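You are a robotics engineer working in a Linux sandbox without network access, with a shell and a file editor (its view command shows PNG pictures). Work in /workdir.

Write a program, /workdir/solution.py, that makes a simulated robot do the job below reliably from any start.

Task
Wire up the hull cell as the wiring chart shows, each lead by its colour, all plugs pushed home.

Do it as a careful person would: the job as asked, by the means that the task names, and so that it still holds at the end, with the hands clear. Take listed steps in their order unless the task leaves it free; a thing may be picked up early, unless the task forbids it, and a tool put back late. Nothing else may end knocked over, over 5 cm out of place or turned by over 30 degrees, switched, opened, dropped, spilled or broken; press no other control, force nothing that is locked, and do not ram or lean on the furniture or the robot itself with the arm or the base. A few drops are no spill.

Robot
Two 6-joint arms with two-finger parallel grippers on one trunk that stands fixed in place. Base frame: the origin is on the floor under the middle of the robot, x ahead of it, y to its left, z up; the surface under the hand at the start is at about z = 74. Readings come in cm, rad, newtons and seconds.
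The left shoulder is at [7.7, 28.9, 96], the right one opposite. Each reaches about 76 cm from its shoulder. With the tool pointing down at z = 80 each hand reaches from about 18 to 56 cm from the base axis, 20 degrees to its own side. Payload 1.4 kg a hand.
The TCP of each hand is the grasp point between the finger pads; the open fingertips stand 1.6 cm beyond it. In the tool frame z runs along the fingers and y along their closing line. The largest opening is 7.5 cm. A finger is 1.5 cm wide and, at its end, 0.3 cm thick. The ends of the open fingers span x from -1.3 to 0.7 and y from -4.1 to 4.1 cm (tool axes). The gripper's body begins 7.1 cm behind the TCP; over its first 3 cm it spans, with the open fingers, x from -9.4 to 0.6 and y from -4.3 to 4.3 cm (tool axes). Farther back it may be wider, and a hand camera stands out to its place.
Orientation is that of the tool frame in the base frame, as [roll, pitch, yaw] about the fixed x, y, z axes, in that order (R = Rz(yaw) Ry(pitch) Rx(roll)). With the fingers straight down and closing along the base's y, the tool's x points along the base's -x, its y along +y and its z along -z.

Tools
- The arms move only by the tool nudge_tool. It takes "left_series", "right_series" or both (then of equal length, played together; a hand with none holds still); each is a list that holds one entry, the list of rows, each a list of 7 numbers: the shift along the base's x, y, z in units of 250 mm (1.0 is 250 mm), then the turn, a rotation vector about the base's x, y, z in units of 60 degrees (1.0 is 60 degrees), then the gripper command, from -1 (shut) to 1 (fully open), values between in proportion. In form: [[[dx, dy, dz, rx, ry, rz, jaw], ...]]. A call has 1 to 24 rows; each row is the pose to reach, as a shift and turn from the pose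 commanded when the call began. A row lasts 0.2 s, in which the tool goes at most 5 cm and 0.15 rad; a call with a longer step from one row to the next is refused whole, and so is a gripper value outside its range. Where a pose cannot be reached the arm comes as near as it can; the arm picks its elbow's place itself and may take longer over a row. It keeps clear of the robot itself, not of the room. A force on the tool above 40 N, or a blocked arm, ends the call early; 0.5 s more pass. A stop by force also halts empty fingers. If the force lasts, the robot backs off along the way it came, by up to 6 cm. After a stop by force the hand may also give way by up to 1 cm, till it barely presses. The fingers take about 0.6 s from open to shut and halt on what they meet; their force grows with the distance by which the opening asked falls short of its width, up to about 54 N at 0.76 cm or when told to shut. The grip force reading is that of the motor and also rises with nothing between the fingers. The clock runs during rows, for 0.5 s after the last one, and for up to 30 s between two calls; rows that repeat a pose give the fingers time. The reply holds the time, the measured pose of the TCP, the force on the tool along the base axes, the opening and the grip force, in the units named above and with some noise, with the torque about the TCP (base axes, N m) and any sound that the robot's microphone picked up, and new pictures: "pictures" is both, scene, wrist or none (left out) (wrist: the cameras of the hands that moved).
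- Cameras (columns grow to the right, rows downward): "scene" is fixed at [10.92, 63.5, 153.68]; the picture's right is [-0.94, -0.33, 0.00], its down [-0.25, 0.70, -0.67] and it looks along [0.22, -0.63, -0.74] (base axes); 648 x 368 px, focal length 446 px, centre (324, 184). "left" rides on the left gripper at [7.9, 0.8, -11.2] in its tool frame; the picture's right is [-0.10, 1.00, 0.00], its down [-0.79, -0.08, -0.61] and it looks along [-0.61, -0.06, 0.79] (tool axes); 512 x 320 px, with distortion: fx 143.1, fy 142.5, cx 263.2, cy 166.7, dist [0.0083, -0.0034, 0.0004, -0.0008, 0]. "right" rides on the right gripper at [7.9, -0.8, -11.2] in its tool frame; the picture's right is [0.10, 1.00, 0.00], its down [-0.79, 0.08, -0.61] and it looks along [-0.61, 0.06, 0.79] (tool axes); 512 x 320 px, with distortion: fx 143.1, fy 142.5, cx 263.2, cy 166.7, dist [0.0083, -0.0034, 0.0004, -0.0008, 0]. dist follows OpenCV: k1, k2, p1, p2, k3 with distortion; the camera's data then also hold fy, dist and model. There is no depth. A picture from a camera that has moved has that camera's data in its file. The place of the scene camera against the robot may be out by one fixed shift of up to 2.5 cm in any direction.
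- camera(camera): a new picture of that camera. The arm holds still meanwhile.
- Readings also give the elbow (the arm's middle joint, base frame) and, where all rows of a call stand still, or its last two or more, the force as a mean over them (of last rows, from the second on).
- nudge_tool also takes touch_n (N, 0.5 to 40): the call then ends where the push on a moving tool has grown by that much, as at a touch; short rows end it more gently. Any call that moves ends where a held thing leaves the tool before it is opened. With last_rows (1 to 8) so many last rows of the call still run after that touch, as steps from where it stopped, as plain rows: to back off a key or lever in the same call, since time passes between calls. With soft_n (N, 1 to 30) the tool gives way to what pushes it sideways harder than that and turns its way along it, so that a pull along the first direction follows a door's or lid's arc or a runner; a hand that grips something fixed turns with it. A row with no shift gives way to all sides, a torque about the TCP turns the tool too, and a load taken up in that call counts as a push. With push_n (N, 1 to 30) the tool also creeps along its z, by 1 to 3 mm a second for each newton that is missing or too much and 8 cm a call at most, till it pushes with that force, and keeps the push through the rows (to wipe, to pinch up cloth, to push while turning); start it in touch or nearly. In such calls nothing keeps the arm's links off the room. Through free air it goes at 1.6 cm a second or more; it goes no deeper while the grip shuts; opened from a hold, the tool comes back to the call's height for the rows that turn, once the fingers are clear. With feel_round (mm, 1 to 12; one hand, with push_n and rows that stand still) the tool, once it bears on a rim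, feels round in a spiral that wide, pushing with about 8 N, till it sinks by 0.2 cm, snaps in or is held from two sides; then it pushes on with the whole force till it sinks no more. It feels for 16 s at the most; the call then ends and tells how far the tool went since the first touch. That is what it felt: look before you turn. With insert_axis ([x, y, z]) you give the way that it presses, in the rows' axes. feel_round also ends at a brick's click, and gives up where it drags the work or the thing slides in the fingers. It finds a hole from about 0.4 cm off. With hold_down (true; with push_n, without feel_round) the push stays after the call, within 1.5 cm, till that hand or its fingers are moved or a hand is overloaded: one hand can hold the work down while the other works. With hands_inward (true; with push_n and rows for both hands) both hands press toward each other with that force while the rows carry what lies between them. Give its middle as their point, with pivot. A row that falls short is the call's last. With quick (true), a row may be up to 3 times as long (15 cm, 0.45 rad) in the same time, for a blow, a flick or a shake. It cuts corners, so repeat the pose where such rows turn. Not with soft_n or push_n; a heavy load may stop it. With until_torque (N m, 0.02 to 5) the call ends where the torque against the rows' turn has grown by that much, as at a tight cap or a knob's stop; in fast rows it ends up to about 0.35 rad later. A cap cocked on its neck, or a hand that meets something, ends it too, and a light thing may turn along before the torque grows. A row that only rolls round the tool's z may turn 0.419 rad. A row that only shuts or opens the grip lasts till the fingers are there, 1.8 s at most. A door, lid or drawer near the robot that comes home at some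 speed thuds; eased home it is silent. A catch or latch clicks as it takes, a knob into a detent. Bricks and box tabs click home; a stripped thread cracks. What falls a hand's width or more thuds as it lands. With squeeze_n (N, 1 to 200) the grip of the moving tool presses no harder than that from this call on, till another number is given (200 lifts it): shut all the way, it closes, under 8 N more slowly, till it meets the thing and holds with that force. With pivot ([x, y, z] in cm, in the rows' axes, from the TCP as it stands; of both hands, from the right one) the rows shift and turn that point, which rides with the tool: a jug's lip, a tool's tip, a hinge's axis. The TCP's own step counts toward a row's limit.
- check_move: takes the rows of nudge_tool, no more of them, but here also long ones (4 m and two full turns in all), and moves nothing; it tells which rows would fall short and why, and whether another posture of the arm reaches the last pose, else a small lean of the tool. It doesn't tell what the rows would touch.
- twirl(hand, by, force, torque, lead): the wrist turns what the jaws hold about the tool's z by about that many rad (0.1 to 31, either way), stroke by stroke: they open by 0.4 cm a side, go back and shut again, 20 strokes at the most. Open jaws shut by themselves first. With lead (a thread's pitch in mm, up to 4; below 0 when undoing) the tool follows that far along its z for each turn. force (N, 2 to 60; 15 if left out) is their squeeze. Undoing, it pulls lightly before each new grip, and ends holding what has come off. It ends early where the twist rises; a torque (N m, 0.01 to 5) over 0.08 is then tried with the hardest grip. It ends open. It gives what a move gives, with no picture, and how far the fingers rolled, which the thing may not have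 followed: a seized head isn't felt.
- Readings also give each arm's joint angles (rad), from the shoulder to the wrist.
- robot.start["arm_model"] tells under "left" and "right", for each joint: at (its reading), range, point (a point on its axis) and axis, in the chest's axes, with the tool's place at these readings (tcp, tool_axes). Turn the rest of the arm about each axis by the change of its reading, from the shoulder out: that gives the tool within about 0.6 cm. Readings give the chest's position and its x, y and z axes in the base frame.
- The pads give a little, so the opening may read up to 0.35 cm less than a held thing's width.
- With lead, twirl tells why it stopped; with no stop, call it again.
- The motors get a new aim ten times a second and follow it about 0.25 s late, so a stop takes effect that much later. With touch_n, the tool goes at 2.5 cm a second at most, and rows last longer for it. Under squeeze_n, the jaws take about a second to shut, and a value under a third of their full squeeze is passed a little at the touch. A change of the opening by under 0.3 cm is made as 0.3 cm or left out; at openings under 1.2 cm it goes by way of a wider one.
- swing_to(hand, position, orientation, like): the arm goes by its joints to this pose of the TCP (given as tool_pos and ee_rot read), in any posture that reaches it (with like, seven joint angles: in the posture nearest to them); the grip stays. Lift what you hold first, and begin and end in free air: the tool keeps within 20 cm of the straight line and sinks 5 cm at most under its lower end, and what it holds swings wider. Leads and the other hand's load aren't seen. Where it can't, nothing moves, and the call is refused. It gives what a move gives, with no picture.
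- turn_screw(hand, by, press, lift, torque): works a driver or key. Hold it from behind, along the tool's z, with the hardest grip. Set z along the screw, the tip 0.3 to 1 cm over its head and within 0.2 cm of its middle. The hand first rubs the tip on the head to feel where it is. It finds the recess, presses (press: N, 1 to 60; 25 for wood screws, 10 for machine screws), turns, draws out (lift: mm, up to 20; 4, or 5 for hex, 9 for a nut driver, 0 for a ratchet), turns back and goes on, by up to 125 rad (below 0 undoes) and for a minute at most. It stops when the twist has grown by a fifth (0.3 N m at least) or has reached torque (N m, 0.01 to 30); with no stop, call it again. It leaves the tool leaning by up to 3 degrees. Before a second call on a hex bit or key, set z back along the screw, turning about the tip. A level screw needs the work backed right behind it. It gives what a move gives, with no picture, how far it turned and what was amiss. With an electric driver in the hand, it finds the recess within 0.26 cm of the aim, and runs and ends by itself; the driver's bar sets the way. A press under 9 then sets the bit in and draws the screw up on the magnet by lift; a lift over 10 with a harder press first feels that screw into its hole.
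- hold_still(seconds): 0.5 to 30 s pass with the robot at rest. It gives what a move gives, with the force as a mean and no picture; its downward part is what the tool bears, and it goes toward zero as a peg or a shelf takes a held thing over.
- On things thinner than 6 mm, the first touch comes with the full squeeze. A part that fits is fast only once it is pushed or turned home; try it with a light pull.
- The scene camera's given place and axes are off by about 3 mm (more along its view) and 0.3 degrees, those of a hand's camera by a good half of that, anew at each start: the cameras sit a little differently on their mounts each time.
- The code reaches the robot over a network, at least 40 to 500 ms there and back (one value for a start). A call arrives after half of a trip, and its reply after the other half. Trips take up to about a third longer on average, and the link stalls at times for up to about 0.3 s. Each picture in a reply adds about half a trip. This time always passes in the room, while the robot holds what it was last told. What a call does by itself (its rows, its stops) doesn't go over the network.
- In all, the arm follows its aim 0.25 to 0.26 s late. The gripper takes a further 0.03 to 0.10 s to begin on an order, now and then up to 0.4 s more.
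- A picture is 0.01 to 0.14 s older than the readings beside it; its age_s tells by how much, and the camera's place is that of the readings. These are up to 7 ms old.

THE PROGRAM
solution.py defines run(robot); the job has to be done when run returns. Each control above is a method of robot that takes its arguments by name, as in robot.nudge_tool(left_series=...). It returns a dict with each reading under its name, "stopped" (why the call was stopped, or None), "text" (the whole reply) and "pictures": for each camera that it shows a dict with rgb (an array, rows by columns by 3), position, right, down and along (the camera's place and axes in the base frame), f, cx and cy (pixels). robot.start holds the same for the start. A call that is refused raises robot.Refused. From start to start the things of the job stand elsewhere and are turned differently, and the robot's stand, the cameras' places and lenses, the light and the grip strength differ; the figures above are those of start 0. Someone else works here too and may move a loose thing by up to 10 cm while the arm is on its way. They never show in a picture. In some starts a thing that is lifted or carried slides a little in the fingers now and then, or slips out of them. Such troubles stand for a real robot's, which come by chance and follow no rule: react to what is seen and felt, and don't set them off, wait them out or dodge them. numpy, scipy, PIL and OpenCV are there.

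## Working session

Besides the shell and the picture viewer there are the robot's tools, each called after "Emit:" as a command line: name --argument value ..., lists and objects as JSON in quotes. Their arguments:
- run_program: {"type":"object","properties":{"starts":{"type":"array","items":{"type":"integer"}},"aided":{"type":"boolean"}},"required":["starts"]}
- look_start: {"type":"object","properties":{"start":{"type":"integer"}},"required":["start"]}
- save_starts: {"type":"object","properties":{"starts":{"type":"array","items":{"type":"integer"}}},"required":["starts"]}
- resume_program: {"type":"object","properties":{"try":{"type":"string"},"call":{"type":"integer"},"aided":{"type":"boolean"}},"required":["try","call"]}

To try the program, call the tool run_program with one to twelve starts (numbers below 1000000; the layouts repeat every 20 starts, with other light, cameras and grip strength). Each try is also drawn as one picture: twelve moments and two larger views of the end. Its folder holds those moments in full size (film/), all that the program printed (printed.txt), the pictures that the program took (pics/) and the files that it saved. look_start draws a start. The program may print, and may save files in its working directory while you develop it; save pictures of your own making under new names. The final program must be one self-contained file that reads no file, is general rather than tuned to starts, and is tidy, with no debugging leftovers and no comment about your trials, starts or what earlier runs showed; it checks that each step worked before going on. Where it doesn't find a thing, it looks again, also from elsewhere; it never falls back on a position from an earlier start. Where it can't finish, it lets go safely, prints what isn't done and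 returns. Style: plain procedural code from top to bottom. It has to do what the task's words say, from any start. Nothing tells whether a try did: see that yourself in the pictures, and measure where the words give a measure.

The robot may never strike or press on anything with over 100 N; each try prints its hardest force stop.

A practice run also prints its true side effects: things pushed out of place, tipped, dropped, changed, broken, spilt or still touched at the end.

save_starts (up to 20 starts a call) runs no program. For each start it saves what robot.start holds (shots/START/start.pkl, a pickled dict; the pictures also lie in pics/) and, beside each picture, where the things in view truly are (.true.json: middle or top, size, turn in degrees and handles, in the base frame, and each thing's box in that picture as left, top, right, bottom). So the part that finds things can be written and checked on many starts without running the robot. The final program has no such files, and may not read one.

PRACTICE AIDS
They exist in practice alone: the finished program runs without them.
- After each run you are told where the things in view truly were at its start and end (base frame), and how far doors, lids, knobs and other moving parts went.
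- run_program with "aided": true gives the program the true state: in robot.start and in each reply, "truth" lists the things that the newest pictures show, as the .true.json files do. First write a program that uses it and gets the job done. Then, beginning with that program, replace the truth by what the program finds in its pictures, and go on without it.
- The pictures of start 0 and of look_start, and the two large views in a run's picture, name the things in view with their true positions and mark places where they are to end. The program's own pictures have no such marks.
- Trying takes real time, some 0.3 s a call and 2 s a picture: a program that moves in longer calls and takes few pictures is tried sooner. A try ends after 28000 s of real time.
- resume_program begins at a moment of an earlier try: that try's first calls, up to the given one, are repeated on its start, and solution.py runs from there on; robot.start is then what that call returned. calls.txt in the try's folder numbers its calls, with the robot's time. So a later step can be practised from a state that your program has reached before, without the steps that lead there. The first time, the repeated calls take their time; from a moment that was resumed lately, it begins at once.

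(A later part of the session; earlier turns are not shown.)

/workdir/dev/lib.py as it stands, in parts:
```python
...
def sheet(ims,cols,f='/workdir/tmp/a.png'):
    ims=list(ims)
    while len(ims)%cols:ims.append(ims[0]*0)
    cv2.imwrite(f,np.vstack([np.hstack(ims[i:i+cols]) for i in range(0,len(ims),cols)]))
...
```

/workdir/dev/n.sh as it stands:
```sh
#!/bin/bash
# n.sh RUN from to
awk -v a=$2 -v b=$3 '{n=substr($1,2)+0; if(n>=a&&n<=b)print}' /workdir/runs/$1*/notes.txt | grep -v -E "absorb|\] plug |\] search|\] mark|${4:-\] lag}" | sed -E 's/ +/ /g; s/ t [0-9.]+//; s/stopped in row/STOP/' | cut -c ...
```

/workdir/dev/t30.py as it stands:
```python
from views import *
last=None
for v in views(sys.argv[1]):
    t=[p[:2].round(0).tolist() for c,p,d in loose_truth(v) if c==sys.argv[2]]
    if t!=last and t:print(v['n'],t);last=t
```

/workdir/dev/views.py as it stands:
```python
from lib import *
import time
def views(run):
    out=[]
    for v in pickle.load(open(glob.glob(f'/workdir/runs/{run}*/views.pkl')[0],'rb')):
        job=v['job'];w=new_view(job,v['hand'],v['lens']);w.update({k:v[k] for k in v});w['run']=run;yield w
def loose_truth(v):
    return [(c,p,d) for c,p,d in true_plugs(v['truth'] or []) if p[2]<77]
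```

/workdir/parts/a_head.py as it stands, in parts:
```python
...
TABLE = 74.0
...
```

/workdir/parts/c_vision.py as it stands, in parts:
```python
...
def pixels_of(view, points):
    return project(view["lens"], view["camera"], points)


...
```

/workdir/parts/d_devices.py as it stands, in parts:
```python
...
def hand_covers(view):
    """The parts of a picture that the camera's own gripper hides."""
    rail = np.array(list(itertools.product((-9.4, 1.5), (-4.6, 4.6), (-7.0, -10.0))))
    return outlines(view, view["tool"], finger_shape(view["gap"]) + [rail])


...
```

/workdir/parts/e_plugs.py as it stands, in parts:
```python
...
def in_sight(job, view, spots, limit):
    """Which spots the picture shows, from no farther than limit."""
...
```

View /workdir/runs/032_start8/film.png

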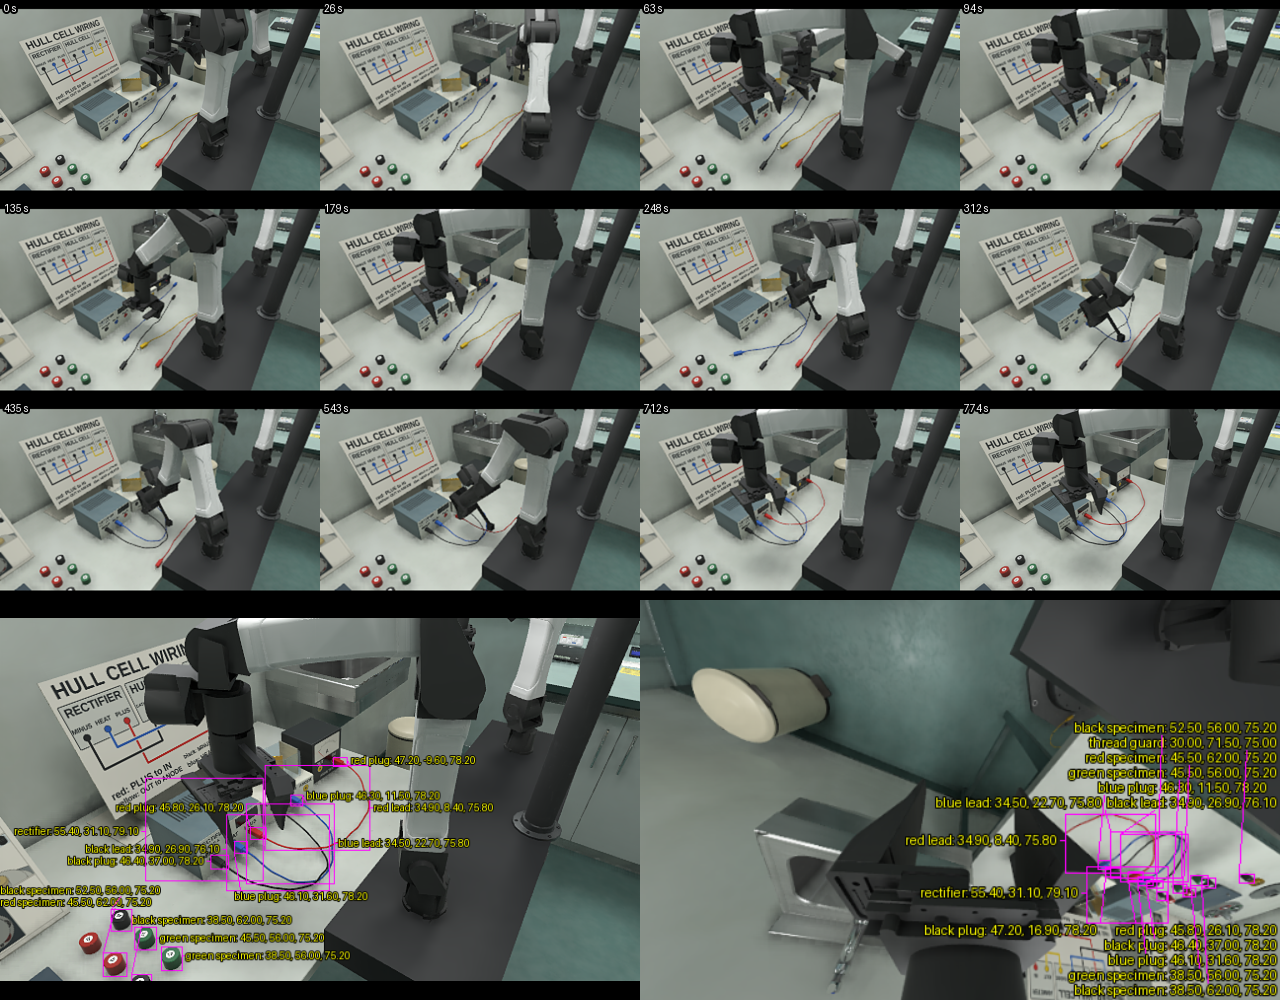

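```bash
cd /workdir && python dev/t30.py 032_start8 yellow | head -40; dev/n.sh 032_start8 70 92 | head -60
```

```text
3 [[32.0, 33.0], [20.0, -4.0]]
19 [[32.0, 33.0]]
42 [[32.0, 33.0], [20.0, -4.0]]
65 [[32.0, 33.0]]
72 [[32.0, 33.0], [20.0, -4.0]]
89 [[22.0, 29.0], [16.0, 11.0]]
93 [[22.0, 29.0], [16.0, 10.0]]
207 [[22.0, 29.0]]
[70] r 24 [27.81, 0.14, 84.8] F [-4.6, -6.1, 0.3] gap 7.50 0.00 
[71] r 1 [27.79, 0.19, 84.8] F [-3.1, -4.5, -0.1] gap 7.50 0.10 
[72] * stock ['blue', 'black', 'yellow', 'red'] 14 [('black', [39.0, -2.0]), ('yellow', [19.0, -4.0]), ('red', [24.0, -18.0])
[72] * STEP yellow [31.16 33.08] 77 left shift skew/tilt/lean [0, 0, 0] clutter 0.00 cost 2.50 share 0.93 r 28
[73] r 24 [26.72, -43.82, 100.44] F [-3.3, 2.8, -4.6] gap 7.50 0.00 
[74] r 1 [26.75, -43.84, 100.42] F [-2.7, 3.1, -2.4] gap 7.50 0.10 
[75] l 19 [32.29, 35.02, 83.43] F [0.1, 1.2, 2.0] gap 3.03 0.10 
[76] * STEP yellow [31.16 33.02] 78 left shift skew/tilt/lean [0, 0, 0] clutter 0.00 cost 2.50 share 0.95 r 21
[77] l 3 [31.81, 33.23, 80.29] F [-0.4, 1.1, 3.2] gap 3.03 0.00 
[78] l 3 [31.78, 33.08, 77.48] F [0.3, 0.8, 1.3] gap 3.03 0.00 
[79] close (np.float64(0.9354838709677419), array([0.04, 0.02, 0.03]), array([31.15, 33.07, 74.67]))
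[80] l 16 [31.72, 33.24, 77.28] F [-2.3, -0.9, -0.1] gap 3.03 0.10 
[80] settle left [0.07 0.06 0.03] [ 0.37 -2.17 1.76 -3.67 -0.15 0.14]
[81] l 18 [31.81, 33.15, 75.56] F [-0.5, 0.3, 6.1] gap 3.03 0.60 
[82] l 3 [31.52, 33.16, 75.5] F [-0.2, -0.9, 5.2] gap 1.29 50.80 
[82] * gripped [ 0.02 0.15 -0.25] 1.29 50.80
[83] l 4 [31.35, 33.04, 80.78] F [-0.4, -0.6, -2.9] gap 1.29 51.00 
[84] l 16 [24.76, 13.9, 80.42] F [0.0, 0.1, 2.1] gap 1.29 51.20 
[85] l 3 [24.4, 13.74, 77.07] F [-0.1, 0.8, 1.7] gap 1.29 51.00 
[86] l 17 [24.31, 13.87, 75.99] F [-0.2, 1.4, 9.7] gap 1.29 51.40 
[87] l 3 [24.94, 13.6, 76.05] F [0.1, 2.2, 8.0] gap 3.21 0.00 
[88] l 6 [24.44, 14.0, 84.56] F [0.8, 0.3, -2.7] gap 3.21 0.10 thud, thud
[89] * STEP blue [ 44.44 -12.99] -84 left HEATER skew/tilt/lean [0, 46, 15] clutter 0.00 cost 1.50 share 0.88 r 25
[90] l 24 [38.44, -9.83, 83.78] F [3.1, -2.4, 1.0] gap 2.91 0.00 
[91] l 14 [41.47, -14.42, 82.89] F [-7.8, 10.2, -1.5] gap 2.91 0.10 
```

```bash
cd /workdir && cat parts/k_run.py parts/j_insert.py
```

```text
# ---------------------------------------------------------------- the job

def free_hand(job, hand):
    """After a step that failed: lay down what the hand still holds, and lift the hand clear."""
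    arm = job["arms"][hand]
    for last in (False, False, True):
        try:
            tool = tool_pose(job, hand)
            if arm["held"] and clearance(tool, hand_points(2 * HALF), device_boxes(job)) < 4:
                slide(job, hand, shifted(tool, (-5, 0, 1)))
            if arm["held"] and arm["gap"] > 0.9 and not last:
                rise(job, hand, 82)
                put_down(job, hand, arm["held"]["from"])
            elif arm["held"]:
                expect_plug(job, arm["held"]["colour"], tool[:3, 3])
                arm["held"] = None
                set_fingers(job, hand, 3.2)
            rise(job, hand)
            return
        except Trouble as trouble:
            print("While freeing the", hand, "hand:", trouble)


def take_step(job, step):
    hand, colour, socket = step["hand"], step["plug"]["colour"], None
    try:
        closer = go_to_plug(job, step)
        if closer is None:
            return
        step = closer
        tell(step)
        place = None if step["socket"] else place_for(job, step)
        pick(job, step)
        mark(job, "picked")
        socket = step["socket"]
        if socket:
            plug_in(job, hand, socket)
            for plug in [plug for plug in job["loose"] if plug["colour"] == colour]:    # the cord has moved it
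                forget(job, plug)
        else:
            job["leads"][colour]["shifts"] += 1
            put_down(job, hand, place)
    except Trouble as trouble:
        say("TROUBLE", trouble)
        job["misses"].append(dict(step, socket=socket))
        free_hand(job, hand)


def check_plugs(job):
    """Look at the plugs in their sockets, and strike out those that are not there."""
    unseen = set(job["plugged"])
    body = np.array(list(itertools.product((-1.3, -0.7, -0.1), (-0.3, 0.3), [0])))
    for (ahead, side), device in itertools.product(((-7, 0), (-9, 7), (-9, -7)), DEVICES):
        if unseen & set(sockets_of(device)):
            frame = device_pose(job["state"], device) @ pose((ahead, side, 14))
            view = look_from(job, hand_for(job, frame[1, 3]), hand_pose(frame[:3, 3], heading(frame), 5 * DEG))
            if view:
                view = without_shadows(dict(view, covers=hand_covers(view)))
                for socket in sorted(unseen):
                    points = carry(seated_pose(job, socket), body)
                    tone = sample(view["tone"][SOCKETS[socket][1]], pixels_of(view, points)).mean()
                    note("check", socket, tone, in_sight(job, view, points, 32).all())
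                    if tone > 0.6 and in_sight(job, view, points, 32).all():
                        unseen.remove(socket)
    job["plugged"] -= unseen
    say("checked", unseen)


def take_stock(job):
    """Find all plugs. The leads that lie nearest to the devices are to come first,
    so that cords are drawn over one another as little as may be."""
    for _ in range(18):
        missing = [colour for colour in CHART if is_missing(job, colour)]
        if missing:
            search(job, missing)
    job["order"].sort(key=lambda colour: -np.mean([plug["pose"][0, 3] for plug in job["loose"] if plug["colour"] == colour] or [50]))
    ys = [plug["pose"][1, 3] for plug in job["loose"]] + [socket_pose(job["state"], socket)[1, 3] for socket in SOCKETS]
    job["span"] = min(ys), min(max(ys), 33)    # where the table is known to be there and free
    for lead in job["leads"].values():
        lead["looks"] = 0
    say("stock", job["order"], len(job["stations"]), [(p["colour"], p["pose"][:2, 3].round().tolist()) for p in job["loose"]])


def wire_up(job):
    """Plug in lead after lead, searching for a plug wherever one is missing."""
    for _ in range(200):
        mark(job, "step")
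        if not leads_in_order(job):
            check_plugs(job)
            if not leads_in_order(job):
                return
        colours = leads_in_order(job)
        missing = [colour for colour in colours if is_missing(job, colour) and job["leads"][colour]["looks"] < 20]
        urgent = colours[0] in missing and job["leads"][colours[0]]["looks"] < 8
        step = None if urgent else plan(job)
        if step:
            tell(step)
            take_step(job, step)
        elif missing:
            say("search", missing, urgent)
            search(job, missing[:1] if urgent else missing)
        else:
            return


# ---------------------------------------------------------------- pushing a plug home

# Pitch and yaw about the pin, in degrees, that are tried when a plug wedges in its socket.
TWISTS = [(0, 0), (2.5, 0), (-2.5, 0), (0, 2.2), (0, -2.2), (5, 0), (-5, 0),
          (2.5, 2.2), (2.5, -2.2), (-2.5, -2.2), (-2.5, 2.2), (0, 4.4), (0, -4.4)]


def plugging_pose(job, hand, socket, place, twist=(0, 0)):
    """The tool's pose when the held plug lies along the socket's axis, at place from its seat."""
    tip = pose((BODY + PIN, 0, 0))
    plug = seated_pose(job, socket) @ tip @ pose(place, turn(np.r_[0, twist] * DEG)) @ inverse(tip)
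    return plug @ inverse(job["arms"][hand]["held"]["grip"])


def pin_place(job, hand, socket):
    """How far the held plug's pin is from where it is when seated, in the device's axes."""
    plug = inverse(seated_pose(job, socket)) @ tool_pose(job, hand) @ job["arms"][hand]["held"]["grip"]
    return carry(plug, (BODY + PIN, 0, 0)) - (BODY + PIN, 0, 0)


def press(job, hand, socket, place, force, rows=12, twist=(0, 0)):
    """Aim the joints so that with the pin at place they give just that force, and the plug stays straight."""
    arm = job["arms"][hand]
    joints = joints_for(job, hand, plugging_pose(job, hand, socket, place, twist), arm["joints"], 0)
    if joints is not None:
        tool, slope = jacobian(arm, joints)
        force = seated_pose(job, socket)[:3, :3] @ force
        lever = carry(tool @ arm["held"]["grip"], (BODY, 0, 0)) - tool[:3, 3]
        torque = slope.T @ np.r_[force, np.cross(lever, force)] / 100
        with contextlib.suppress(Trouble):    # a stop only ends this push
            shake(job, hand, joints + arm["droop"] + torque / STIFFNESS, rows, 2)
    check_hold(job, hand)
    return pin_place(job, hand, socket)


def loosen_device(job, device, shift, swing):
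    """Allow for the device having moved by about this much."""
    part = device_part(device)
    job["covariance"][part, part] += doubt(shift, shift, swing)


def sight_socket(job, hand, socket):
    """Look at the socket; if it isn't where it was, search for its device."""
    device = SOCKETS[socket][0]
    view = look(job, hand)
    if socket not in view["sighting"][3]:
        loosen_device(job, device, 0.7, 5 * DEG)
        view["sighting"] = sight_sockets(job, view)
    if socket not in view["sighting"][3] and search_device(view, device) is not None:
        loosen_device(job, device, 6, 20 * DEG)
        view["sighting"] = sight_sockets(job, view, [device])
    return view


def standing_back(job, hand, socket, side, height):
    """The tool's pose with the pin some way before the socket, as far as the robot's deck leaves room."""
    for back in (6.4, 5.5, 4.7, 4.0, 3.4):
        tool = plugging_pose(job, hand, socket, (-back, side, height))
        joints = joints_for(job, hand, tool, margin=-0.1)
        if clearance(tool, hand_points(2 * HALF), [SLAB]) > 1.2 and (joints is None or deck_gap(job, hand, joints) > 1.2):
            break
    return tool


def line_up(job, hand, socket):
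    """Bring the pin just before the socket, seeing both in one picture on the way."""
    if np.linalg.norm(pin_place(job, hand, socket)) < 3:
        slide(job, hand, standing_back(job, hand, socket, 0, 0))
    rings = set()
    for side in (0, 0, 4, -4):
        before = seated_pose(job, socket)
        if distance_between(tool_pose(job, hand), standing_back(job, hand, socket, side, 0)) > 2:
            travel(job, hand, standing_back(job, hand, socket, side, 3))
        slide(job, hand, standing_back(job, hand, socket, side, -0.5 - 1.2 * bool(rings)))
        check_hold(job, hand)
        view = sight_socket(job, hand, socket)
        see_held(job, view)
        rings = set(view["sighting"][3]) | {None}
        if rings & set(sockets_of(SOCKETS[socket][0])) and distance_between(before, seated_pose(job, socket)) < 1.5:
            break
    else:
        raise Trouble("the socket is not to be seen")
    settle(job, hand, plugging_pose(job, hand, socket, (-PIN - 1.2, 0, -2.0)), 0.5)
    view = look(job, hand)
    see_held(job, view)
    say("lined up", socket in rings, socket in view["sighting"][3], len(view["sighting"][3]))
    settle(job, hand, plugging_pose(job, hand, socket, (-PIN - 1.0, 0, 0)), 0.25)


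def likeliest_spot(tried, spread):
    """Where the hole most likely is, given where the pin has stood on the panel."""
    spots = np.array(list(itertools.product(np.arange(-0.7, 0.71, 0.05), repeat=2)))
    chance = np.exp(-0.5 * ((spots / spread) ** 2).sum(1))
    for spot in tried:
        chance *= 1 - 0.9 * np.exp(-0.5 * ((spots - spot) ** 2).sum(1) / 0.15 ** 2)
    return spots[chance.argmax()]


def has_snapped(job):
    return any("snap" in sound for sound in job["sounds"])


def find_hole(job, hand, socket):
    """Rub the pin lightly over the panel till a firmer push makes it sink in.

    Returns how deep the panel's face lies, and whether the pin is in.
    """
    tried, depths, target, lead, face = [], [], np.zeros(2), np.zeros(2), np.inf
    place = press(job, hand, socket, (0.3 - PIN, 0, 0), (1, 0, 0))
    for _ in range(12):
        lead = np.clip(lead + 0.6 * (target - place[1:]), -0.6, 0.6)
        place = press(job, hand, socket, (place[0] + 0.2, *(target + lead)), (1, 0, 0))
        pushed = press(job, hand, socket, place + (0.2, 0, 0), (12, 0, -3), 8)
        face = min(face, place[0])
        note("rub", target, lead, place, pushed)
        if pushed[0] > min(face + 0.55, np.median(depths or [np.inf]) + 0.3) or has_snapped(job):
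            say("entered", len(tried), place, pushed)
            return face, True
        tried.append(place[1:])
        depths.append(pushed[0])
        target = likeliest_spot(tried, 0.2)
    return face, False


def push_home(job, hand, socket, face):
    """Push till the plug snaps in. Where it wedges, ease off, turn it a little about the pin and push again.

    Bearing down as well keeps a light device from sliding.
    """
    rounds = [((0, 0), (17, 21, 24))] + [(twist, (24,)) for twist in TWISTS[1:]] + [(twist, (28,)) for twist in TWISTS[:5]]
    place = pin_place(job, hand, socket)
    for twist, forces in rounds:
        if len(forces) == 1:
            place = press(job, hand, socket, place, (4, 0, 0), 7, twist)
        depth = place[0]
        for force in forces:
            if has_snapped(job):
                return
            depth = press(job, hand, socket, (depth + 0.2, *place[1:]), (force, 0, -10), 6, twist)[0]
            say("push", twist, force, depth - face, "SNAP" * has_snapped(job))
            if not 0.55 < depth - face < 2.4 or has_snapped(job):
                return
        place = np.r_[depth - 0.2, place[1:]]


def draw_out(job, hand, socket, face):
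    """Work the pin out of the socket without dragging the device along. Whether it is out."""
    place = pin_place(job, hand, socket)
    for force, twist in itertools.product(((-6, 0, 1.5), (-10, 0, -3)), TWISTS):
        if place[0] < face - 0.3:
            return True
        place = press(job, hand, socket, place - (0.3, 0, 0), force, 7, twist)
        say("pull", twist, force, place[0] - face)
    return False


def plug_in(job, hand, socket):
    """Carry the held plug to the socket, push it home and let go of it."""
    for _ in range(2):
        line_up(job, hand, socket)
        job["sounds"] = []
        face, entered = find_hole(job, hand, socket)
        if entered:
            push_home(job, hand, socket, face)
        say("snap" if has_snapped(job) else "NO snap", entered)
        loosen_device(job, SOCKETS[socket][0], 0.1, 0.7 * DEG)
        press(job, hand, socket, pin_place(job, hand, socket) - (0.3, 0, 0), (0, 0, 0), 6)
        if has_snapped(job) or not draw_out(job, hand, socket, face):
            job["plugged"].add(socket)
            job["wedged"] |= set() if has_snapped(job) else {socket}
            job["arms"][hand]["held"] = None
            set_fingers(job, hand, 3.0)
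            slide(job, hand, shifted(tool_pose(job, hand), seated_pose(job, socket)[:3, :3] @ (-3, 0, 5)))
            return
    raise Trouble("the plug won't go in")
```

```bash
cd /workdir && cat dev/t22.py; cat dev/t27.py | head -40; ls runs/032_start8/pics | head -50
```

```text
from lib import *
# t22.py RUN n1 n2 ... : whole views
V={v['n']:v for v in pickle.load(open(glob.glob(f'/workdir/runs/{sys.argv[1]}*/views.pkl')[0],'rb'))}
ims=[]
for n in map(int,sys.argv[2:]):
    v=V[min(V,key=lambda k:abs(k-n))]
    ims.append(label(np.ascontiguousarray(cv2.resize((255*(v['lens']['rgb'][::-1,::-1,::-1]/255.)**.75).astype(np.uint8),None,fx=1.4,fy=1.4,interpolation=cv2.INTER_CUBIC)),str(v['n'])))
sheet(ims,2)
print(list(V))
from views import *
ims=[]
for v in views(sys.argv[1]):
    if v['n'] in map(int,sys.argv[2:]):
        job=v['job'];T=v['truth'];off=np.mean([(job['state'][device_part(t['name'])]-true_device(t))[:2] for t in T if t['name'] in DEVICES],0)
        polys=[pixels_of(v,carry(socket_pose(job['state'],s),circle(0,1))) for s in SOCKETS if (socket_pose(job['state'],s)[:3,3]-v['camera'][:3,3])@v['camera'][:3,2]>3]
        for c,p,d in loose_truth(v):
            f=flat_pose(*(p+(*off,0)),np.arctan2(d[1],d[0]))
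            if (p-v['camera'][:3,3])@v['camera'][:3,2]>3:polys+=outlines(v,f,plug_shape())
        ims.append(label(draw(v,polys,box=(0,0,512,320),s=1.4) ,str(v['n'])))
        a=job['arms'][v['hand']];print(v['n'],a['joints'],a['slack']/DEG,np.sqrt(np.diag(job['covariance']))[arm_part(v['hand'])][:6]/DEG,job['state'][arm_part(v['hand'])][6:])
sheet(ims,2)
000_left.json
000_left.png
000_right.json
000_right.png
000_scene.json
000_scene.png
004_left.json
004_left.png
006_left.json
006_left.png
009_left.json
009_left.png
011_left.json
011_left.png
014_left.json
014_left.png
016_left.json
016_left.png
019_left.json
019_left.png
025_right.json
025_right.png
027_right.json
027_right.png
030_right.json
030_right.png
032_right.json
032_right.png
035_right.json
035_right.png
037_right.json
037_right.png
040_right.json
040_right.png
044_right.json
044_right.png
048_right.json
048_right.png
052_left.json
052_left.png
055_left.json
055_left.png
059_right.json
059_right.png
063_right.json
063_right.png
069_right.json
069_right.png
075_left.json
075_left.png
```

```bash
cd /workdir && cat parts/f_motion.py parts/g_survey.py parts/b_shapes.py
```

```text
# ---------------------------------------------------------------- moving

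class Trouble(Exception):
    """A step didn't work."""


def joints_for(job, hand, goal, near=None, margin=0.04):
    """The readings at which the tool truly is at goal, or None if it is out of reach."""
    arm, errors = job["arms"][hand], job["state"][arm_part(hand)]
    offsets = errors[:6] + arm["slack"]
    if near is None:
        away = goal[:3, 3] - 15 * goal[:3, 2] - arm["points"][0]
        near = np.array([-SIDE[hand] * np.arctan2(away[1], away[0]), 0.6, 1.2, 0.6, np.pi / 2, 0]) - offsets
    joints = solve(arm, shifted(goal, -errors[6:]), near + offsets)
    if joints is None or (joints - offsets < arm["low"] + margin).any() or (joints - offsets > arm["high"] - margin).any():
        return None
    return joints - offsets


def pose_at(job, hand, joints):
    return true_pose(job, hand, joints + job["arms"][hand]["slack"], job["state"])


@functools.cache
def hand_points(gap):
    """Points all over the fingers, the gripper's body, the wrist and the camera, in the tool frame."""
    gap, shares = max(gap, 2 * HALF), np.linspace(0, 1, 6)[:, None]
    fingers = [a + shares * (b - a) for part in finger_shape(gap) for a, b in itertools.combinations(part, 2)]
    body = list(itertools.product(np.linspace(-9.4, 0.6, 5), np.linspace(-4.6, 4.6, 5), (-7.1, -10.1)))
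    wrist = [circle(z, 3.8, 8)[:, ::-1] - (4.4, 0, 0) for z in (-13, -17, -21)]
    camera = list(itertools.product((4.5, 7.2, 9.9), (-2, 0, 2), (-10.3, -13.3)))
    return np.vstack(fingers + [body, camera] + wrist)


def obstacles(job, hand):
    """Boxes that a hand has to keep out of."""
    plugs = [(seated_pose(job, socket), (-BODY - SLEEVE - 1, -HALF, -HALF), (BODY, HALF, HALF))
             for socket in job["plugged"]]
    other = (tool_pose(job, OTHER[hand]), (-10, -5, -24), (10, 5, 2))
    return device_boxes(job) + plugs + [SLAB, other]


def clearance(tool, points, boxes):
    return min(box_distance(carry(tool, points), box).min() for box in boxes)


def deck_gap(job, hand, joints):
    """The hand's distance from the deck as the robot reckons it; the robot won't go where there is none."""
    return clearance(forward(job["arms"][hand], joints)[0], hand_points(2 * HALF), [SLAB])


def line_to(job, hand, start, goal, joints, margin=0.02):
    """Joint angles along a straight line of the tool, or None."""
    step = difference(goal, start)
    count = int(max(np.linalg.norm(step[:3]) / 2, np.linalg.norm(step[3:]) / 0.1)) + 1
    path = []
    for share in np.arange(1, count + 1) / count:
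        joints = joints_for(job, hand, between(start, goal, share), joints, margin)
        if joints is None:
            return None
        path.append(joints)
    return path


def sweep_to(job, hand, start, goal):
    """Joint angles along a straight line of the joints."""
    count = int(np.abs(goal - start).sum() / 0.08) + 1
    return list(start + (goal - start) * (np.arange(1, count + 1) / count)[:, None])


def route(job, hand, goal):
    """A short path to goal that keeps clear of everything known and doesn't stretch the held lead."""
    arm, start = job["arms"][hand], tool_pose(job, hand)
    end = joints_for(job, hand, goal, margin=0.02)
    if end is None:
        return None
    points, boxes, held = hand_points(arm["opening"]), obstacles(job, hand), arm["held"]
    if held:
        points = np.vstack([points, carry(held["grip"], [(x, 0, -HALF) for x in (-BODY, BODY, BODY + PIN)])])
    ends = [(frame[:3, 3], clearance(frame, points, boxes), carry(frame, points)[:, 2].min() - TABLE)
            for frame in (start, goal)]
    least_gap = min(0.7, deck_gap(job, hand, arm["joints"]) - 0.1)

    def is_clear(path):
        for joints in path or []:
            tool = pose_at(job, hand, joints)
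            if deck_gap(job, hand, joints) < least_gap:
                return False
            gain = [0.15 * np.linalg.norm(tool[:3, 3] - place) - 0.2 for place, _, _ in ends]
            if clearance(tool, points, boxes) < min(2.0, ends[0][1] + gain[0], ends[1][1] + gain[1]):
                return False
            if carry(tool, points)[:, 2].min() - TABLE < min(6.0, ends[0][2] + gain[0], ends[1][2] + gain[1]):
                return False
            if held and held["anchor"] is not None:
                if np.linalg.norm(tool[:3, 3] - held["anchor"]) > max(held["range"], *(
                        np.linalg.norm(place - held["anchor"]) + 1 for place, _, _ in ends)):
                    return False
        return path is not None

    path = line_to(job, hand, start, goal, arm["joints"])
    if is_clear(path):
        return path
    for height, inward in itertools.product((0, 84, 88, 93, 99, 105), (0, 0.5, 1)):
        ways = [shifted(frame, (inward * (30 - frame[0, 3]), 0, max(height - frame[2, 3], 0))) for frame in (start, goal)]
        rise = line_to(job, hand, start, ways[0], arm["joints"], 0)
        fall = line_to(job, hand, goal, ways[1], end, 0)
        if is_clear(rise) and is_clear(fall):
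            for across in (line_to(job, hand, *ways, rise[-1]), sweep_to(job, hand, rise[-1], fall[-1])):
                if is_clear(across):
                    return rise + across + fall[::-1] + [end]
    return None


def nudge(job, hand, steps):
    """Send rows given as shifts and rotation vectors from the pose now commanded."""
    jaw = job["arms"][hand]["opening"] / 3.75 - 1
    rows = [[*map(float, step[:3] / 25), *map(float, step[3:] / (60 * DEG)), float(np.clip(jaw, -1, 1))] for step in steps]
    try:
        take_in(job, job["robot"].nudge_tool(**{hand + "_series": [rows]}))
    except job["robot"].Refused as refusal:
        raise Trouble("a move was refused: " + str(refusal)) from refusal
    why = job["reply"]["stopped"] or next((key for key in job["reply"] if "out of reach" in key), None)
    if why:
        job["arms"][hand]["aim"] = job["arms"][hand]["joints"]
        raise Trouble(str(why))


def drive(job, hand, aims):
    """Give the joints these aims one after another."""
    arm = job["arms"][hand]
    aims = list(np.clip(aims, arm["low"] + 0.025, arm["high"] - 0.025))
    rows, frames = [arm["aim"]], [forward(arm, arm["aim"])[0]]
    for aim in aims + aims[-1:]:
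        step, last = difference(forward(arm, aim)[0], frames[-1]), rows[-1]
        count = int(max(np.linalg.norm(step[:3]) / 4.5, np.linalg.norm(step[3:]) / 0.135,
                        abs(aim[2] - last[2]) / (0.03 + 0.04 * aim[2] ** 2))) + 1    # a stretched arm swings easily
        rows += [last + (aim - last) * k / count for k in range(1, count + 1)]
        frames += [forward(arm, row)[0] for row in rows[-count:]]
    for first in range(0, len(rows) - 1, 24):
        nudge(job, hand, [difference(frame, frames[first]) for frame in frames[first + 1:first + 25]])
    arm["aim"] = aims[-1]


def follow(job, hand, path):
    """Run along joint angles; each joint is aimed past its goal by what friction and play will take."""
    arm = job["arms"][hand]
    aims, joints, lead = [], arm["joints"] + arm["lash"], np.clip(arm["aim"] - arm["joints"], -FRICTION, FRICTION)
    for goal in path:
        moves = np.abs(goal - joints) > 0.0015
        lead = np.where(moves, np.sign(goal - joints) * (FRICTION + BACKLASH), lead)
        joints = np.where(moves, goal, joints)
        aims.append(joints + lead)
    drive(job, hand, aims)
    note("lag", hand, (arm["aim"] - arm["joints"]) * 1e3)


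def slide(job, hand, goal):
    """Go in a straight line, as far as it is in reach."""
    start = tool_pose(job, hand)
    for share in (1, 0.8, 0.6, 0.4):
        path = line_to(job, hand, start, between(start, goal, share), job["arms"][hand]["joints"], 0)
        if path is not None:
            return follow(job, hand, path)
    return None


def travel(job, hand, goal):
    path = route(job, hand, goal)
    if path is None:
        raise Trouble("there is no clear way")
    follow(job, hand, path)
    job["arms"][hand]["droop"] *= 0.5
    if distance_between(tool_pose(job, hand), goal) > 3:
        raise Trouble("the hand didn't get there")


def shake(job, hand, middle, rows, ramp):
    """Aim at middle with a slight, dying shake that frees the joints of their friction.

    The joints swing against one another, so that the tool itself hardly does.
    """
    arm, count = job["arms"][hand], np.arange(rows)
    slope = jacobian(arm, middle)[1][:3] * [[1], [1], [2]]
    swings = [FRICTION * (first, 1, *rest) for first, *rest in itertools.product((1, -1), repeat=5)]
    swing = min(swings, key=lambda swing: np.linalg.norm(slope @ swing))
    shares, sizes = np.minimum((count + 1) / ramp, 1), np.linspace(3.0, 0.4, rows) * (-1) ** count
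    drive(job, hand, [arm["aim"] + (middle - arm["aim"]) * share + size * swing for share, size in zip(shares, sizes)] + [middle])


def settle(job, hand, goal, tolerance):
    """Bring the tool exactly to a nearby goal in free air, and learn how far the joints droop there."""
    arm = job["arms"][hand]
    joints = joints_for(job, hand, goal, arm["joints"], 0)
    if joints is None:
        raise Trouble("a pose is out of reach")
    if distance_between(tool_pose(job, hand), goal) > 3:
        slide(job, hand, goal)
    for _ in range(3):
        shake(job, hand, joints + arm["droop"], 13, 4)
        arm["droop"] = np.clip(arm["droop"] + 0.6 * (joints - arm["joints"]), -2 * FRICTION, 2 * FRICTION)
        note("settle", hand, difference(goal, tool_pose(job, hand))[:3], arm["droop"] * 1e3)
        if distance_between(tool_pose(job, hand), goal) < tolerance:
            return
    if distance_between(tool_pose(job, hand), goal) > 1:
        raise Trouble("the hand didn't get there")


def set_fingers(job, hand, opening):
    job["arms"][hand]["opening"] = opening
    nudge(job, hand, [np.zeros(6)] * 3)


def look(job, hand, search=()):
    """Take a picture with a hand's camera, and learn from the sockets that it shows."""
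    if job["arms"][hand]["joints"][2] < 1.3:
        take_in(job, job["robot"].hold_still(seconds=0.8))
    view = job["view"] = new_view(job, hand, job["robot"].camera(camera=hand)["pictures"][hand])
    view["sighting"] = sight_sockets(job, view, search)
    seen(job, view)
    return view


# ---------------------------------------------------------------- getting to know the bench

def rise(job, hand, height=84.0):
    """Lift the hand, slanting away from what stands close by."""
    tool, boxes = tool_pose(job, hand), obstacles(job, hand)
    points, up = hand_points(job["arms"][hand]["opening"]), height - tool[2, 3]
    if up > 1.5:
        goals = [shifted(tool, (slant * up, 0, up)) for slant in (0, 0.4, -0.4, 0.8, -0.8)]
        slide(job, hand, max(goals, key=lambda goal: min(
            [1.5] + [clearance(between(tool, goal, share), points, boxes) for share in (0.3, 0.6, 1)])))


def park(job, hand):
    if SIDE[hand] * tool_pose(job, hand)[1, 3] < 40 or tool_pose(job, hand)[2, 3] < 97:
        rise(job, hand)
        travel(job, hand, hand_pose((27, 44 * SIDE[hand], 101), -20 * DEG * SIDE[hand]))


def look_from(job, hand, goal, search=()):
    """The view from goal, or None if the hand can't get there."""
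    try:
        park(job, OTHER[hand])
        rise(job, hand)
        job["arms"][hand]["opening"] = 7.5
        travel(job, hand, goal)
    except Trouble as trouble:
        note("look_from", trouble)
        return None
    return look(job, hand, search)


def survey(job):
    """Find the devices, and by the sight of their sockets from many postures how the arms truly stand."""
    prior, covariance, sightings = job["state"].copy(), job["covariance"], []
    for hand in HANDS:
        offsets = []
        for x, y, z, yaw, tilt in ((30, 12, 94, 0, 45), (32, -10, 94, -10, 40), (32, 0, 96, -30, 25),
                                   (34, 16, 94, 25, 35), (35, 14, 85, -25, 45), (35, -6, 85, 0, 45),
                                   (32, -14, 88, -55, 40)):
            view = look_from(job, hand, hand_pose((x, y * SIDE[hand], z), yaw * SIDE[hand] * DEG, tilt * DEG), DEVICES)
            if view:
                sightings.append(view["sighting"])
                offsets.append(finger_offset(view))
        offset = np.median([offset for offset in offsets if offset is not None] or [0])
        job["arms"][hand]["mount"] = shifted(job["arms"][hand]["mount"], (0, -offset, 0))
        note("mount", offset, offsets)
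    if len(job["found"]) < len(DEVICES):
        raise Trouble("a device is not to be seen")
    absorb(job, sightings, np.r_[prior[:18], job["state"][18:]], covariance)


def is_missing(job, colour):
    return len(free_sockets(job, colour)) > sum(plug["colour"] == colour for plug in job["loose"])


def hand_for(job, y):
    """The hand to look with at y: the one that is at work, if it reaches so far."""
    hand = min(HANDS, key=lambda hand: tool_pose(job, hand)[2, 3])
    return hand if SIDE[hand] * y > -12 else OTHER[hand]


def search(job, colours):
    """Look from where most is to be seen of the ground on which a plug of these colours may lie."""
    chance = sum(job["leads"][colour]["chance"] / job["leads"][colour]["chance"].sum() for colour in colours)
    view, options = dict(job["view"], gap=7.5), []
    for station in itertools.product(range(28, 47, 6), range(-32, 49, 8), (0, 45, -45, 85, -85)):
        tool = hand_pose((*station[:2], 85), station[2] * DEG)
        view.update(tool=tool, camera=tool @ job["arms"][view["hand"]]["mount"])
        gain = chance[in_sight(job, dict(view, covers=hand_covers(view)), GROUND, 30)].sum()
        gain /= 1 + job["stations"][-12:].count(station)
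        options += [(gain / (50 + distance_between(tool, tool_pose(job, hand))), station, hand, tool) for hand in HANDS]
    for colour in colours:
        job["leads"][colour]["looks"] += 1
    options = (option for option in sorted(options, key=lambda option: -option[0])
               if can_stand(job, option[2], [option[3]], 7.5, 3))
    for _, station, hand, tool in itertools.islice(options, 4):
        job["stations"].append(station)
        view = look_from(job, hand, tool)
        if view:
            note_plugs(job, view)
            return



# ---------------------------------------------------------------- shapes

def circle(x, radius, count=16):
    angles = np.arange(count) * 2 * np.pi / count
    return np.c_[np.full(count, x), radius * np.cos(angles), radius * np.sin(angles)]


def plug_shape():
    """The corners of a plug's two convex parts: the body with its rounded edges, and the sleeve."""
    signs = np.array(list(itertools.product((-1, 1), repeat=3)))
    body = np.vstack([signs * (np.array([BODY, HALF, HALF]) - 0.15 * (1 - row)) for row in np.eye(3)])
    return [body, np.vstack([circle(-BODY, 0.5), circle(-BODY - SLEEVE, 0.28)])]


def finger_shape(gap):
    """The corners of the convex parts of the fingers in the tool frame: both tips, then both roots."""
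    tip = [(0.7, 0.0, 1.6), (0.7, 0.25, 1.6), (-1.3, 0.1, 1.6), (0.45, 0.85, -0.75), (-3.2, 0.2, -0.75)]
    root = [(0.45, 0.85, -0.75), (-3.2, 0.2, -0.75), (0.45, 2.8, -5.0), (0.7, 2.6, -7.0), (-9.4, 0.2, -4.8)]
    return [(np.array(part) + (0, gap / 2, 0)) * (1, side, 1) for part in (tip, root) for side in (1, -1)]
```

```bash
cd /workdir && cat dev/lib.py dev/views.py dev/dbg.py && cat parts/e_plugs.py
```

```text
import glob,pickle,sys,types,numpy as np,cv2
np.set_printoptions(precision=2,suppress=True,linewidth=200)
src=''.join(open(f).read() for f in sorted(glob.glob('/workdir/parts/[a-y]_*.py')))
def note(*a):pass
exec(compile(src,'parts','exec'),globals())
def load(run): return pickle.load(open(glob.glob(f'/workdir/runs/{run}*/log.pkl')[0],'rb'))
def job_of(start): return new_job(types.SimpleNamespace(start=start))
def shot(i): return pickle.load(open(f'/workdir/shots/{i}/start.pkl','rb'))
def draw(view,polys,pts=(),box=None,s=5,size=50,gamma=.8):
    P=np.vstack(polys) if len(polys) else None
    if box is None:c=P.mean(0).astype(int);box=(c[0]-size,c[1]-size*3//4,c[0]+size,c[1]+size*3//4)
    x0,y0,x1,y1=box
    a=cv2.copyMakeBorder(view['lens']['rgb'][...,::-1].copy(),200,200,200,200,0)[y0+200:y1+200,x0+200:x1+200]
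    a=cv2.resize((255*(a/255.)**gamma).astype(np.uint8),None,fx=s,fy=s,interpolation=cv2.INTER_CUBIC)
    for p in polys:cv2.polylines(a,[np.round(((p-[x0,y0]+.5)*s-.5)*8).astype(np.int32)],True,(0,255,0),1,cv2.LINE_AA,3)
    for p in pts:cv2.circle(a,tuple(np.round((p-[x0,y0]+.5)*s-.5).astype(int).tolist()),1,(255,0,255),-1)
    return np.ascontiguousarray(a[::-1,::-1])
def label(a,t):cv2.putText(a,t,(3,13),0,.45,(255,0,255),1);return a
def sheet(ims,cols,f='/workdir/tmp/a.png'):
    ims=list(ims)
    while len(ims)%cols:ims.append(ims[0]*0)
    cv2.imwrite(f,np.vstack([np.hstack(ims[i:i+cols]) for i in range(0,len(ims),cols)]))
from kin import things
FACE={'rectifier':8,'hull cell':6,'ammeter':5.5}
def true_device(t):
    a=np.radians(t['yaw']+90);return np.array([t['centre'][0]-FACE[t['name']]*np.cos(a),t['centre'][1]-FACE[t['name']]*np.sin(a),wrapped(a)])
def true_plugs(T):
    out=[]
    for t in T:
        if 'plug' in t['name']:
            c=t['name'].split()[0];ld=[l for l in T if l['name']==c+' lead']
            if not ld:continue
            e=min(np.array(ld[0]['corners']),key=lambda e:np.linalg.norm(e-t['centre']));d=np.array(t['centre'])-e;d/=np.linalg.norm(d)
            out.append((c,np.array(t['centre'])-.1*d,d))
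    return out
from lib import *
import time
def views(run):
    out=[]
    for v in pickle.load(open(glob.glob(f'/workdir/runs/{run}*/views.pkl')[0],'rb')):
        job=v['job'];w=new_view(job,v['hand'],v['lens']);w.update({k:v[k] for k in v});w['run']=run;yield w
def loose_truth(v):
    return [(c,p,d) for c,p,d in true_plugs(v['truth'] or []) if p[2]<77]
# ---------------------------------------------------------------- debugging
import pickle, time, traceback, sys, copy
np.set_printoptions(precision=2, suppress=True, linewidth=220)
LOG = {"f": None, "n": 0, "replies": [], "job": None, "marks": [], "views": [], "limit": 1300}
def fmt(a): return [("%.2f" % x if isinstance(x, (float, np.floating)) else x) for x in a]
def note(*a):
    if LOG["f"] is None: LOG["f"] = open("notes.txt", "w")
    print("[%d]" % LOG["n"], *fmt(a), file=LOG["f"], flush=True)
def say(*a): note("*", *a)
def loud(*a): say(*a); print("[%d]" % LOG["n"], *fmt(a))
def tell(step):
    g = step["grip"]; p = step["plug"]
    say("STEP", p["colour"], p["pose"][:2, 3], round(heading(p["pose"]) / DEG), step["hand"], step["socket"] or "shift", "skew/tilt/lean", [round(g[k] / DEG) for k in ("skew", "tilt", "lean")], "back" * g["back"], "high" * (g["high"] > 0), "clutter", clutter(p, g), "cost", step["cost"], "share", p["share"], "r", round(p["range"]))
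def slim(job):
    j = copy.deepcopy({k: v for k, v in job.items() if k not in ("robot", "reply", "loose", "decoys", "misses", "view")})
    for k in ("loose", "decoys"): j[k] = [dict(p, view=p["view"]["n"]) for p in job[k]]
    j["misses"] = [dict(m, plug=dict(m["plug"], view=None)) for m in job["misses"]]
    return j
def mark(job, name):
    LOG["marks"].append((LOG["n"], name, slim(job))); note("mark", name, "cpu", round(time.process_time()))
    if name == "step" and job["reply"]["time"] > LOG["limit"] and len(job["plugged"]) < 8: raise TimeUp()
class TimeUp(Exception): pass
def seen(job, view):
    view["n"] = LOG["n"]
    LOG["views"].append(dict({k: v for k, v in view.items() if k not in ("tone", "level", "bright", "green")}, job=slim(job), truth=LOG["replies"][-1][2].get("truth")))
class Spy:
    def __init__(self, robot): self.r = robot; self.start = robot.start; self.Refused = robot.Refused; LOG["replies"].append(("start", {}, dict(robot.start)))
    def __getattr__(self, name):
        def call(**kw):
            r = getattr(self.r, name)(**kw); LOG["n"] += 1
            LOG["replies"].append((name, kw, dict(r)))
            if name == "nudge_tool":
                h = "left" if "left_series" in kw else "right"
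                note("   ", h[0], len(kw[h + "_series"][0]), "t", r["time"], r[h + "_tool_pos"], "F", r[h + "_ft_force"], "gap", r[h + "_finger_gap"], r[h + "_grip_force"], r["stopped"] or "", r.get("heard") or "")
            return r
        return call
def dump():
    pickle.dump([(a, b, {k: v for k, v in r.items() if k != "pictures" or a == "start"}) for a, b, r in LOG["replies"]], open("log.pkl", "wb"))
    pickle.dump(LOG["marks"], open("marks.pkl", "wb")); pickle.dump(LOG["views"], open("views.pkl", "wb"))
def revive(job, v):
    w = new_view(job, v["hand"], v["lens"]); w.update({k: v[k] for k in v if k not in ("job",)}); return w
def restore(robot, run, call):
    import glob
    d = glob.glob(f"/workdir/runs/{run}*")[0]
    job = [m[2] for m in pickle.load(open(d + "/marks.pkl", "rb")) if m[0] == call][-1]
    LOG["views"] = [v for v in pickle.load(open(d + "/views.pkl", "rb")) if v["n"] <= call]; V = {v["n"]: v for v in LOG["views"]}
    for p in job["loose"]: p["view"] = without_shadows(revive(job, V[p["view"]]))
    for p in job["decoys"]: p["view"] = {"n": 0}
    job["view"] = revive(job, LOG["views"][-1]); job["robot"] = Spy(robot); LOG["n"] = call; job.setdefault("sounds", []); job.setdefault("wedged", set())
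    if "left_tool_pos" in robot.start: take_in(job, robot.start)
    return job
def brief(job):
    L = open("notes.txt").read().split("\n")
    loud("plugged", len(job["plugged"]), "steps", sum("gripped" in l for l in L), "cpu", round(time.process_time()), [l.split("TROUBLE ")[1][:28] for l in L if "TROUBLE" in l][:8])
# ---------------------------------------------------------------- finding the plugs

def device_boxes(job):
    return [(device_pose(job["state"], device), (0, -width / 2, 0), (depth, width / 2, height))
            for device, (depth, width, height) in DEVICES.items() if device in job["found"]]


def free_sockets(job, colour):
    return [socket for socket in CHART[colour] if socket not in job["plugged"]]


def in_sight(job, view, spots, limit):
    """Which spots the picture shows, from no farther than limit."""
    eye, free = view["camera"][:3, 3], np.ones(view["lens"]["rgb"].shape[:2], np.float32)
    for polygon in view["covers"]:
        cv2.fillConvexPoly(free, polygon.round().astype(np.int32), 0)
    distance = np.linalg.norm(spots - eye, axis=-1)
    seen = (sample(cv2.erode(free, np.ones((7, 7))), pixels_of(view, spots)) > 0.9) & (distance < limit)
    seen &= (spots - eye) @ view["camera"][:3, 2] > 0.35 * distance
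    for box in device_boxes(job) + [SLAB]:
        seen &= ~box_hides(eye, spots, box)
    return seen


def cord_behind(view, colour, frame):
    """How clearly a cord of the colour leads away from the sleeve, from 0 to 1."""
    bends = np.stack(np.meshgrid(np.linspace(-0.6, 0.6, 9), *[np.linspace(-0.6, 0.6, 7)] * 2), -1).reshape(-1, 3)
    angles = np.cumsum(bends[:, [0, 1, 1, 2, 2]], 1)
    along = np.stack([-np.cos(angles), np.sin(angles), 0 * angles], -1)
    line = 0.8 * np.cumsum(along, 1) - (BODY + SLEEVE, 0, 0.3)
    across = np.cross((0, 0, 0.9), along)
    level = view["level"][colour]
    middle, left, right = (sample(level, pixels_of(view, carry(frame, line + side * across)), np.nan) for side in (0, 1, -1))
    ridge = (middle - np.maximum(left, right)) / max(0.7 * sample(level, pixels_of(view, frame[None, :3, 3]))[0], 0.1)
    ridge = np.minimum(ridge, 2 * sample(view["tone"][colour], pixels_of(view, carry(frame, line))))
    return np.nan_to_num(np.clip(ridge, -0.3, 1), nan=0.35).mean(1).max()


def match_plug(view, colour, spot, yaws):
    """The score and pose of the plug lying near spot that best matches the picture."""
    eye, tone, matches = view["camera"][:3, 3], view["tone"][colour], []
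    scale = view["lens"]["f"] / ((spot - eye) @ view["camera"][:3, 2])
    shifts = np.array(list(itertools.product(np.arange(-0.6, 0.61, 0.2), repeat=2))) * scale
    body = np.array(list(itertools.product((-1.2, -0.4, 0.4, 1.2), (-0.45, 0.45), (-0.45, 0.45))))
    neck = np.array([(-BODY - 0.4, 0, 0), (-BODY - 0.8, 0, 0), (-BODY - SLEEVE, 0, 0)])
    for yaw in yaws:
        frame = flat_pose(*spot, yaw)
        points, normals = rim(outlines(view, frame, plug_shape()))
        around = (points + normals * max(0.3 * scale, 1.5))[::len(points) // 30 + 1]
        around = around[outside(view["covers"], around) > 2]
        if len(around) > 8:
            inside, sleeve = (sample(tone, pixels_of(view, carry(frame, part)) + shifts[:, None]).mean(1)
                              for part in (body, neck))
            score = 0.8 * inside + 0.2 * sleeve - sample(tone, around + shifts[:, None]).mean(1)
            ray = rays_of(view, [pixels_of(view, spot) + shifts[score.argmax()]])[0]
            matches.append((score.max(), flat_pose(*(eye + ray * (spot[2] - eye[2]) / ray[2]), yaw)))
    matches = sorted(matches, key=lambda match: -match[0])[:8]
    return max([(score + 0.3 * cord_behind(view, colour, frame), frame) for score, frame in matches],
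               key=lambda match: match[0], default=(-1, None))


def fit_plug(view, colour, frame, prior, covers, reaches=(2.5, 1.5, 1.5)):
    """Refine a plug's pose; prior is the covariance of its shifts and turns, about its own axes."""
    def moved(numbers):
        return frame @ pose(numbers[:3], turn(numbers[3:]))

    fit = fit_outline(view, colour, lambda numbers: outlines(view, moved(numbers), plug_shape()),
                      np.zeros(6), prior, covers, reaches)
    if fit is None:
        return None
    points = rim(outlines(view, moved(fit[0]), plug_shape()))[0]
    points = points[((points > 3) & (points + 4 < view["bright"].shape[::-1])).all(1)]
    return {"colour": colour, "pose": moved(fit[0]), "doubt": fit[1], "view": view,
            "range": np.linalg.norm(frame[:3, 3] - view["camera"][:3, 3]),
            "share": fit[2] / max((outside(covers, points) > 2.5).sum(), 12)}


def best_start(view, colour, frame, shifts, covers):
    """The plug's pose after whichever of the shifts, in its own axes, lays its outline best round the colour."""
    def score(start):
        points, normals = rim(outlines(view, start, plug_shape()))
        free = outside(covers, points + 2 * normals) > 1
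        inner, outer = (sample(view["tone"][colour], (points + step * normals)[free]) for step in (-1.5, 2))
        return (inner - outer).sum() / max(free.sum(), 12)

    return max((frame @ pose(shift) for shift in shifts), key=score)


def plugs_in(view, colour, spots, seen):
    """The plugs of a colour that lie at any of the seen spots, which form a grid over the table."""
    tone = sample(view["tone"][colour], pixels_of(view, spots))
    heap = cv2.GaussianBlur(tone, (0, 0), 2.4)
    peak = heap - cv2.GaussianBlur(tone, (0, 0), 8)
    seen = seen & (heap > 0.55) & (peak > 0.25) & (peak >= ndimage.maximum_filter(peak, 13))
    plugs = []
    for spot in spots[seen][np.argsort(-peak[seen])][:8]:
        score, frame = match_plug(view, colour, spot, np.arange(0, 360, 15) * DEG)
        plug = None
        if score > 0.65:
            plug = fit_plug(view, colour, frame, doubt(0.6, 0.6, 0.2, 0.05, 0.06, 0.2), view["covers"])
        note("plug", colour, spot, score, plug and plug["share"], plug and cord_behind(view, colour, plug["pose"]), plug and plug["pose"][:3, 3], plug and heading(plug["pose"]) / DEG, plug and plug["range"])
        if plug and plug["share"] > (0.5 if plug["range"] < CLOSE else 0.65):
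            if plug["share"] > 0.9 or cord_behind(view, colour, plug["pose"]) > 0.25:
                if all(distance_between(plug["pose"], other["pose"]) > 1.2 for other in plugs):
                    plugs.append(plug)
    return plugs


def note_plugs(job, view):
    """Bring the list of loose plugs up to date, and return those that the view shows."""
    view = without_shadows(view)
    spots = np.stack(np.meshgrid(np.arange(13, 66, 0.25), np.arange(-60, 65, 0.25), TABLE + HALF, indexing="ij"), -1)[:, :, 0]
    seen = in_sight(job, view, spots, 34)
    found = [plug for colour in CHART if free_sockets(job, colour) for plug in plugs_in(view, colour, spots, seen)
             if plug["range"] < CLOSE or sum(is_same(plug, decoy) for decoy in job["decoys"]) < 2]
    for lead in job["leads"].values():
        lead["chance"] = lead["chance"] * (1 - 0.8 * in_sight(job, view, GROUND, 30))
    job["loose"] = [old for old in job["loose"] if not any(is_same(old, plug) for plug in found)]
    for old in job["loose"]:
        if in_sight(job, view, old["pose"][None, :3, 3], CLOSE)[0]:
            forget(job, old)
    job["loose"] = found + job["loose"]
    return found


def is_same(plug, other):
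    return plug["colour"] == other["colour"] and distance_between(plug["pose"], other["pose"]) < 4


def expect_plug(job, colour, spot):
    """Note that a plug is to be looked for near spot."""
    chance = 1 / (1 + ((GROUND - spot)[:, :2] ** 2).sum(1) / 7 ** 2) ** 2
    job["leads"][colour].update({"lost at": spot, "chance": chance})


def forget(job, plug):
    job["loose"] = [other for other in job["loose"] if other is not plug]
    expect_plug(job, plug["colour"], plug["pose"][:3, 3])
```

```bash
cd /workdir/dev && cat > m1.py <<'E'
from views import *
# m1.py RUN[:from:to] ... top-down mosaics
ims=[]
S=4
X,Y=np.meshgrid(np.arange(75,0,-1/S),np.arange(75,-65,-1/S),indexing='ij');G=np.stack([X,Y,X*0+TABLE],-1)
for arg in sys.argv[1:]:
    run,*r=arg.split(':');a,b=map(int,r) if r else (0,75)
    best=np.full(X.shape,1e9);im=np.zeros(X.shape+(3,),np.uint8)
    for v in views(run):
        if not a<=v['n']<=b:continue
        ok=in_sight(v['job'],dict(v,covers=hand_covers(v)),G,60);d=np.linalg.norm(G-v['camera'][:3,3],axis=-1)
        p=pixels_of(v,G).astype(np.float32);c=cv2.remap(v['lens']['rgb'][...,::-1].copy(),p[...,0],p[...,1],cv2.INTER_LINEAR)
        m=ok&(d<best);im[m]=c[m];best[m]=d[m]
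    for x in range(10,70,10):cv2.line(im,(0,(75-x)*S),(8,(75-x)*S),(0,255,0));cv2.putText(im,str(x),(10,(75-x)*S+4),0,.35,(0,255,0))
    for y in range(-60,71,10):cv2.line(im,((75-y)*S,0),((75-y)*S,8),(0,255,0));cv2.putText(im,str(y),((75-y)*S-8,20),0,.35,(0,255,0))
    cv2.putText(im,arg,(40,40),0,.5,(255,0,255));ims.append(im)
sheet(ims,2)
E
python m1.py 032_start8 032_start12 032_start17 032_start15 032_start18 032_start19
```

```text
(no output)
```

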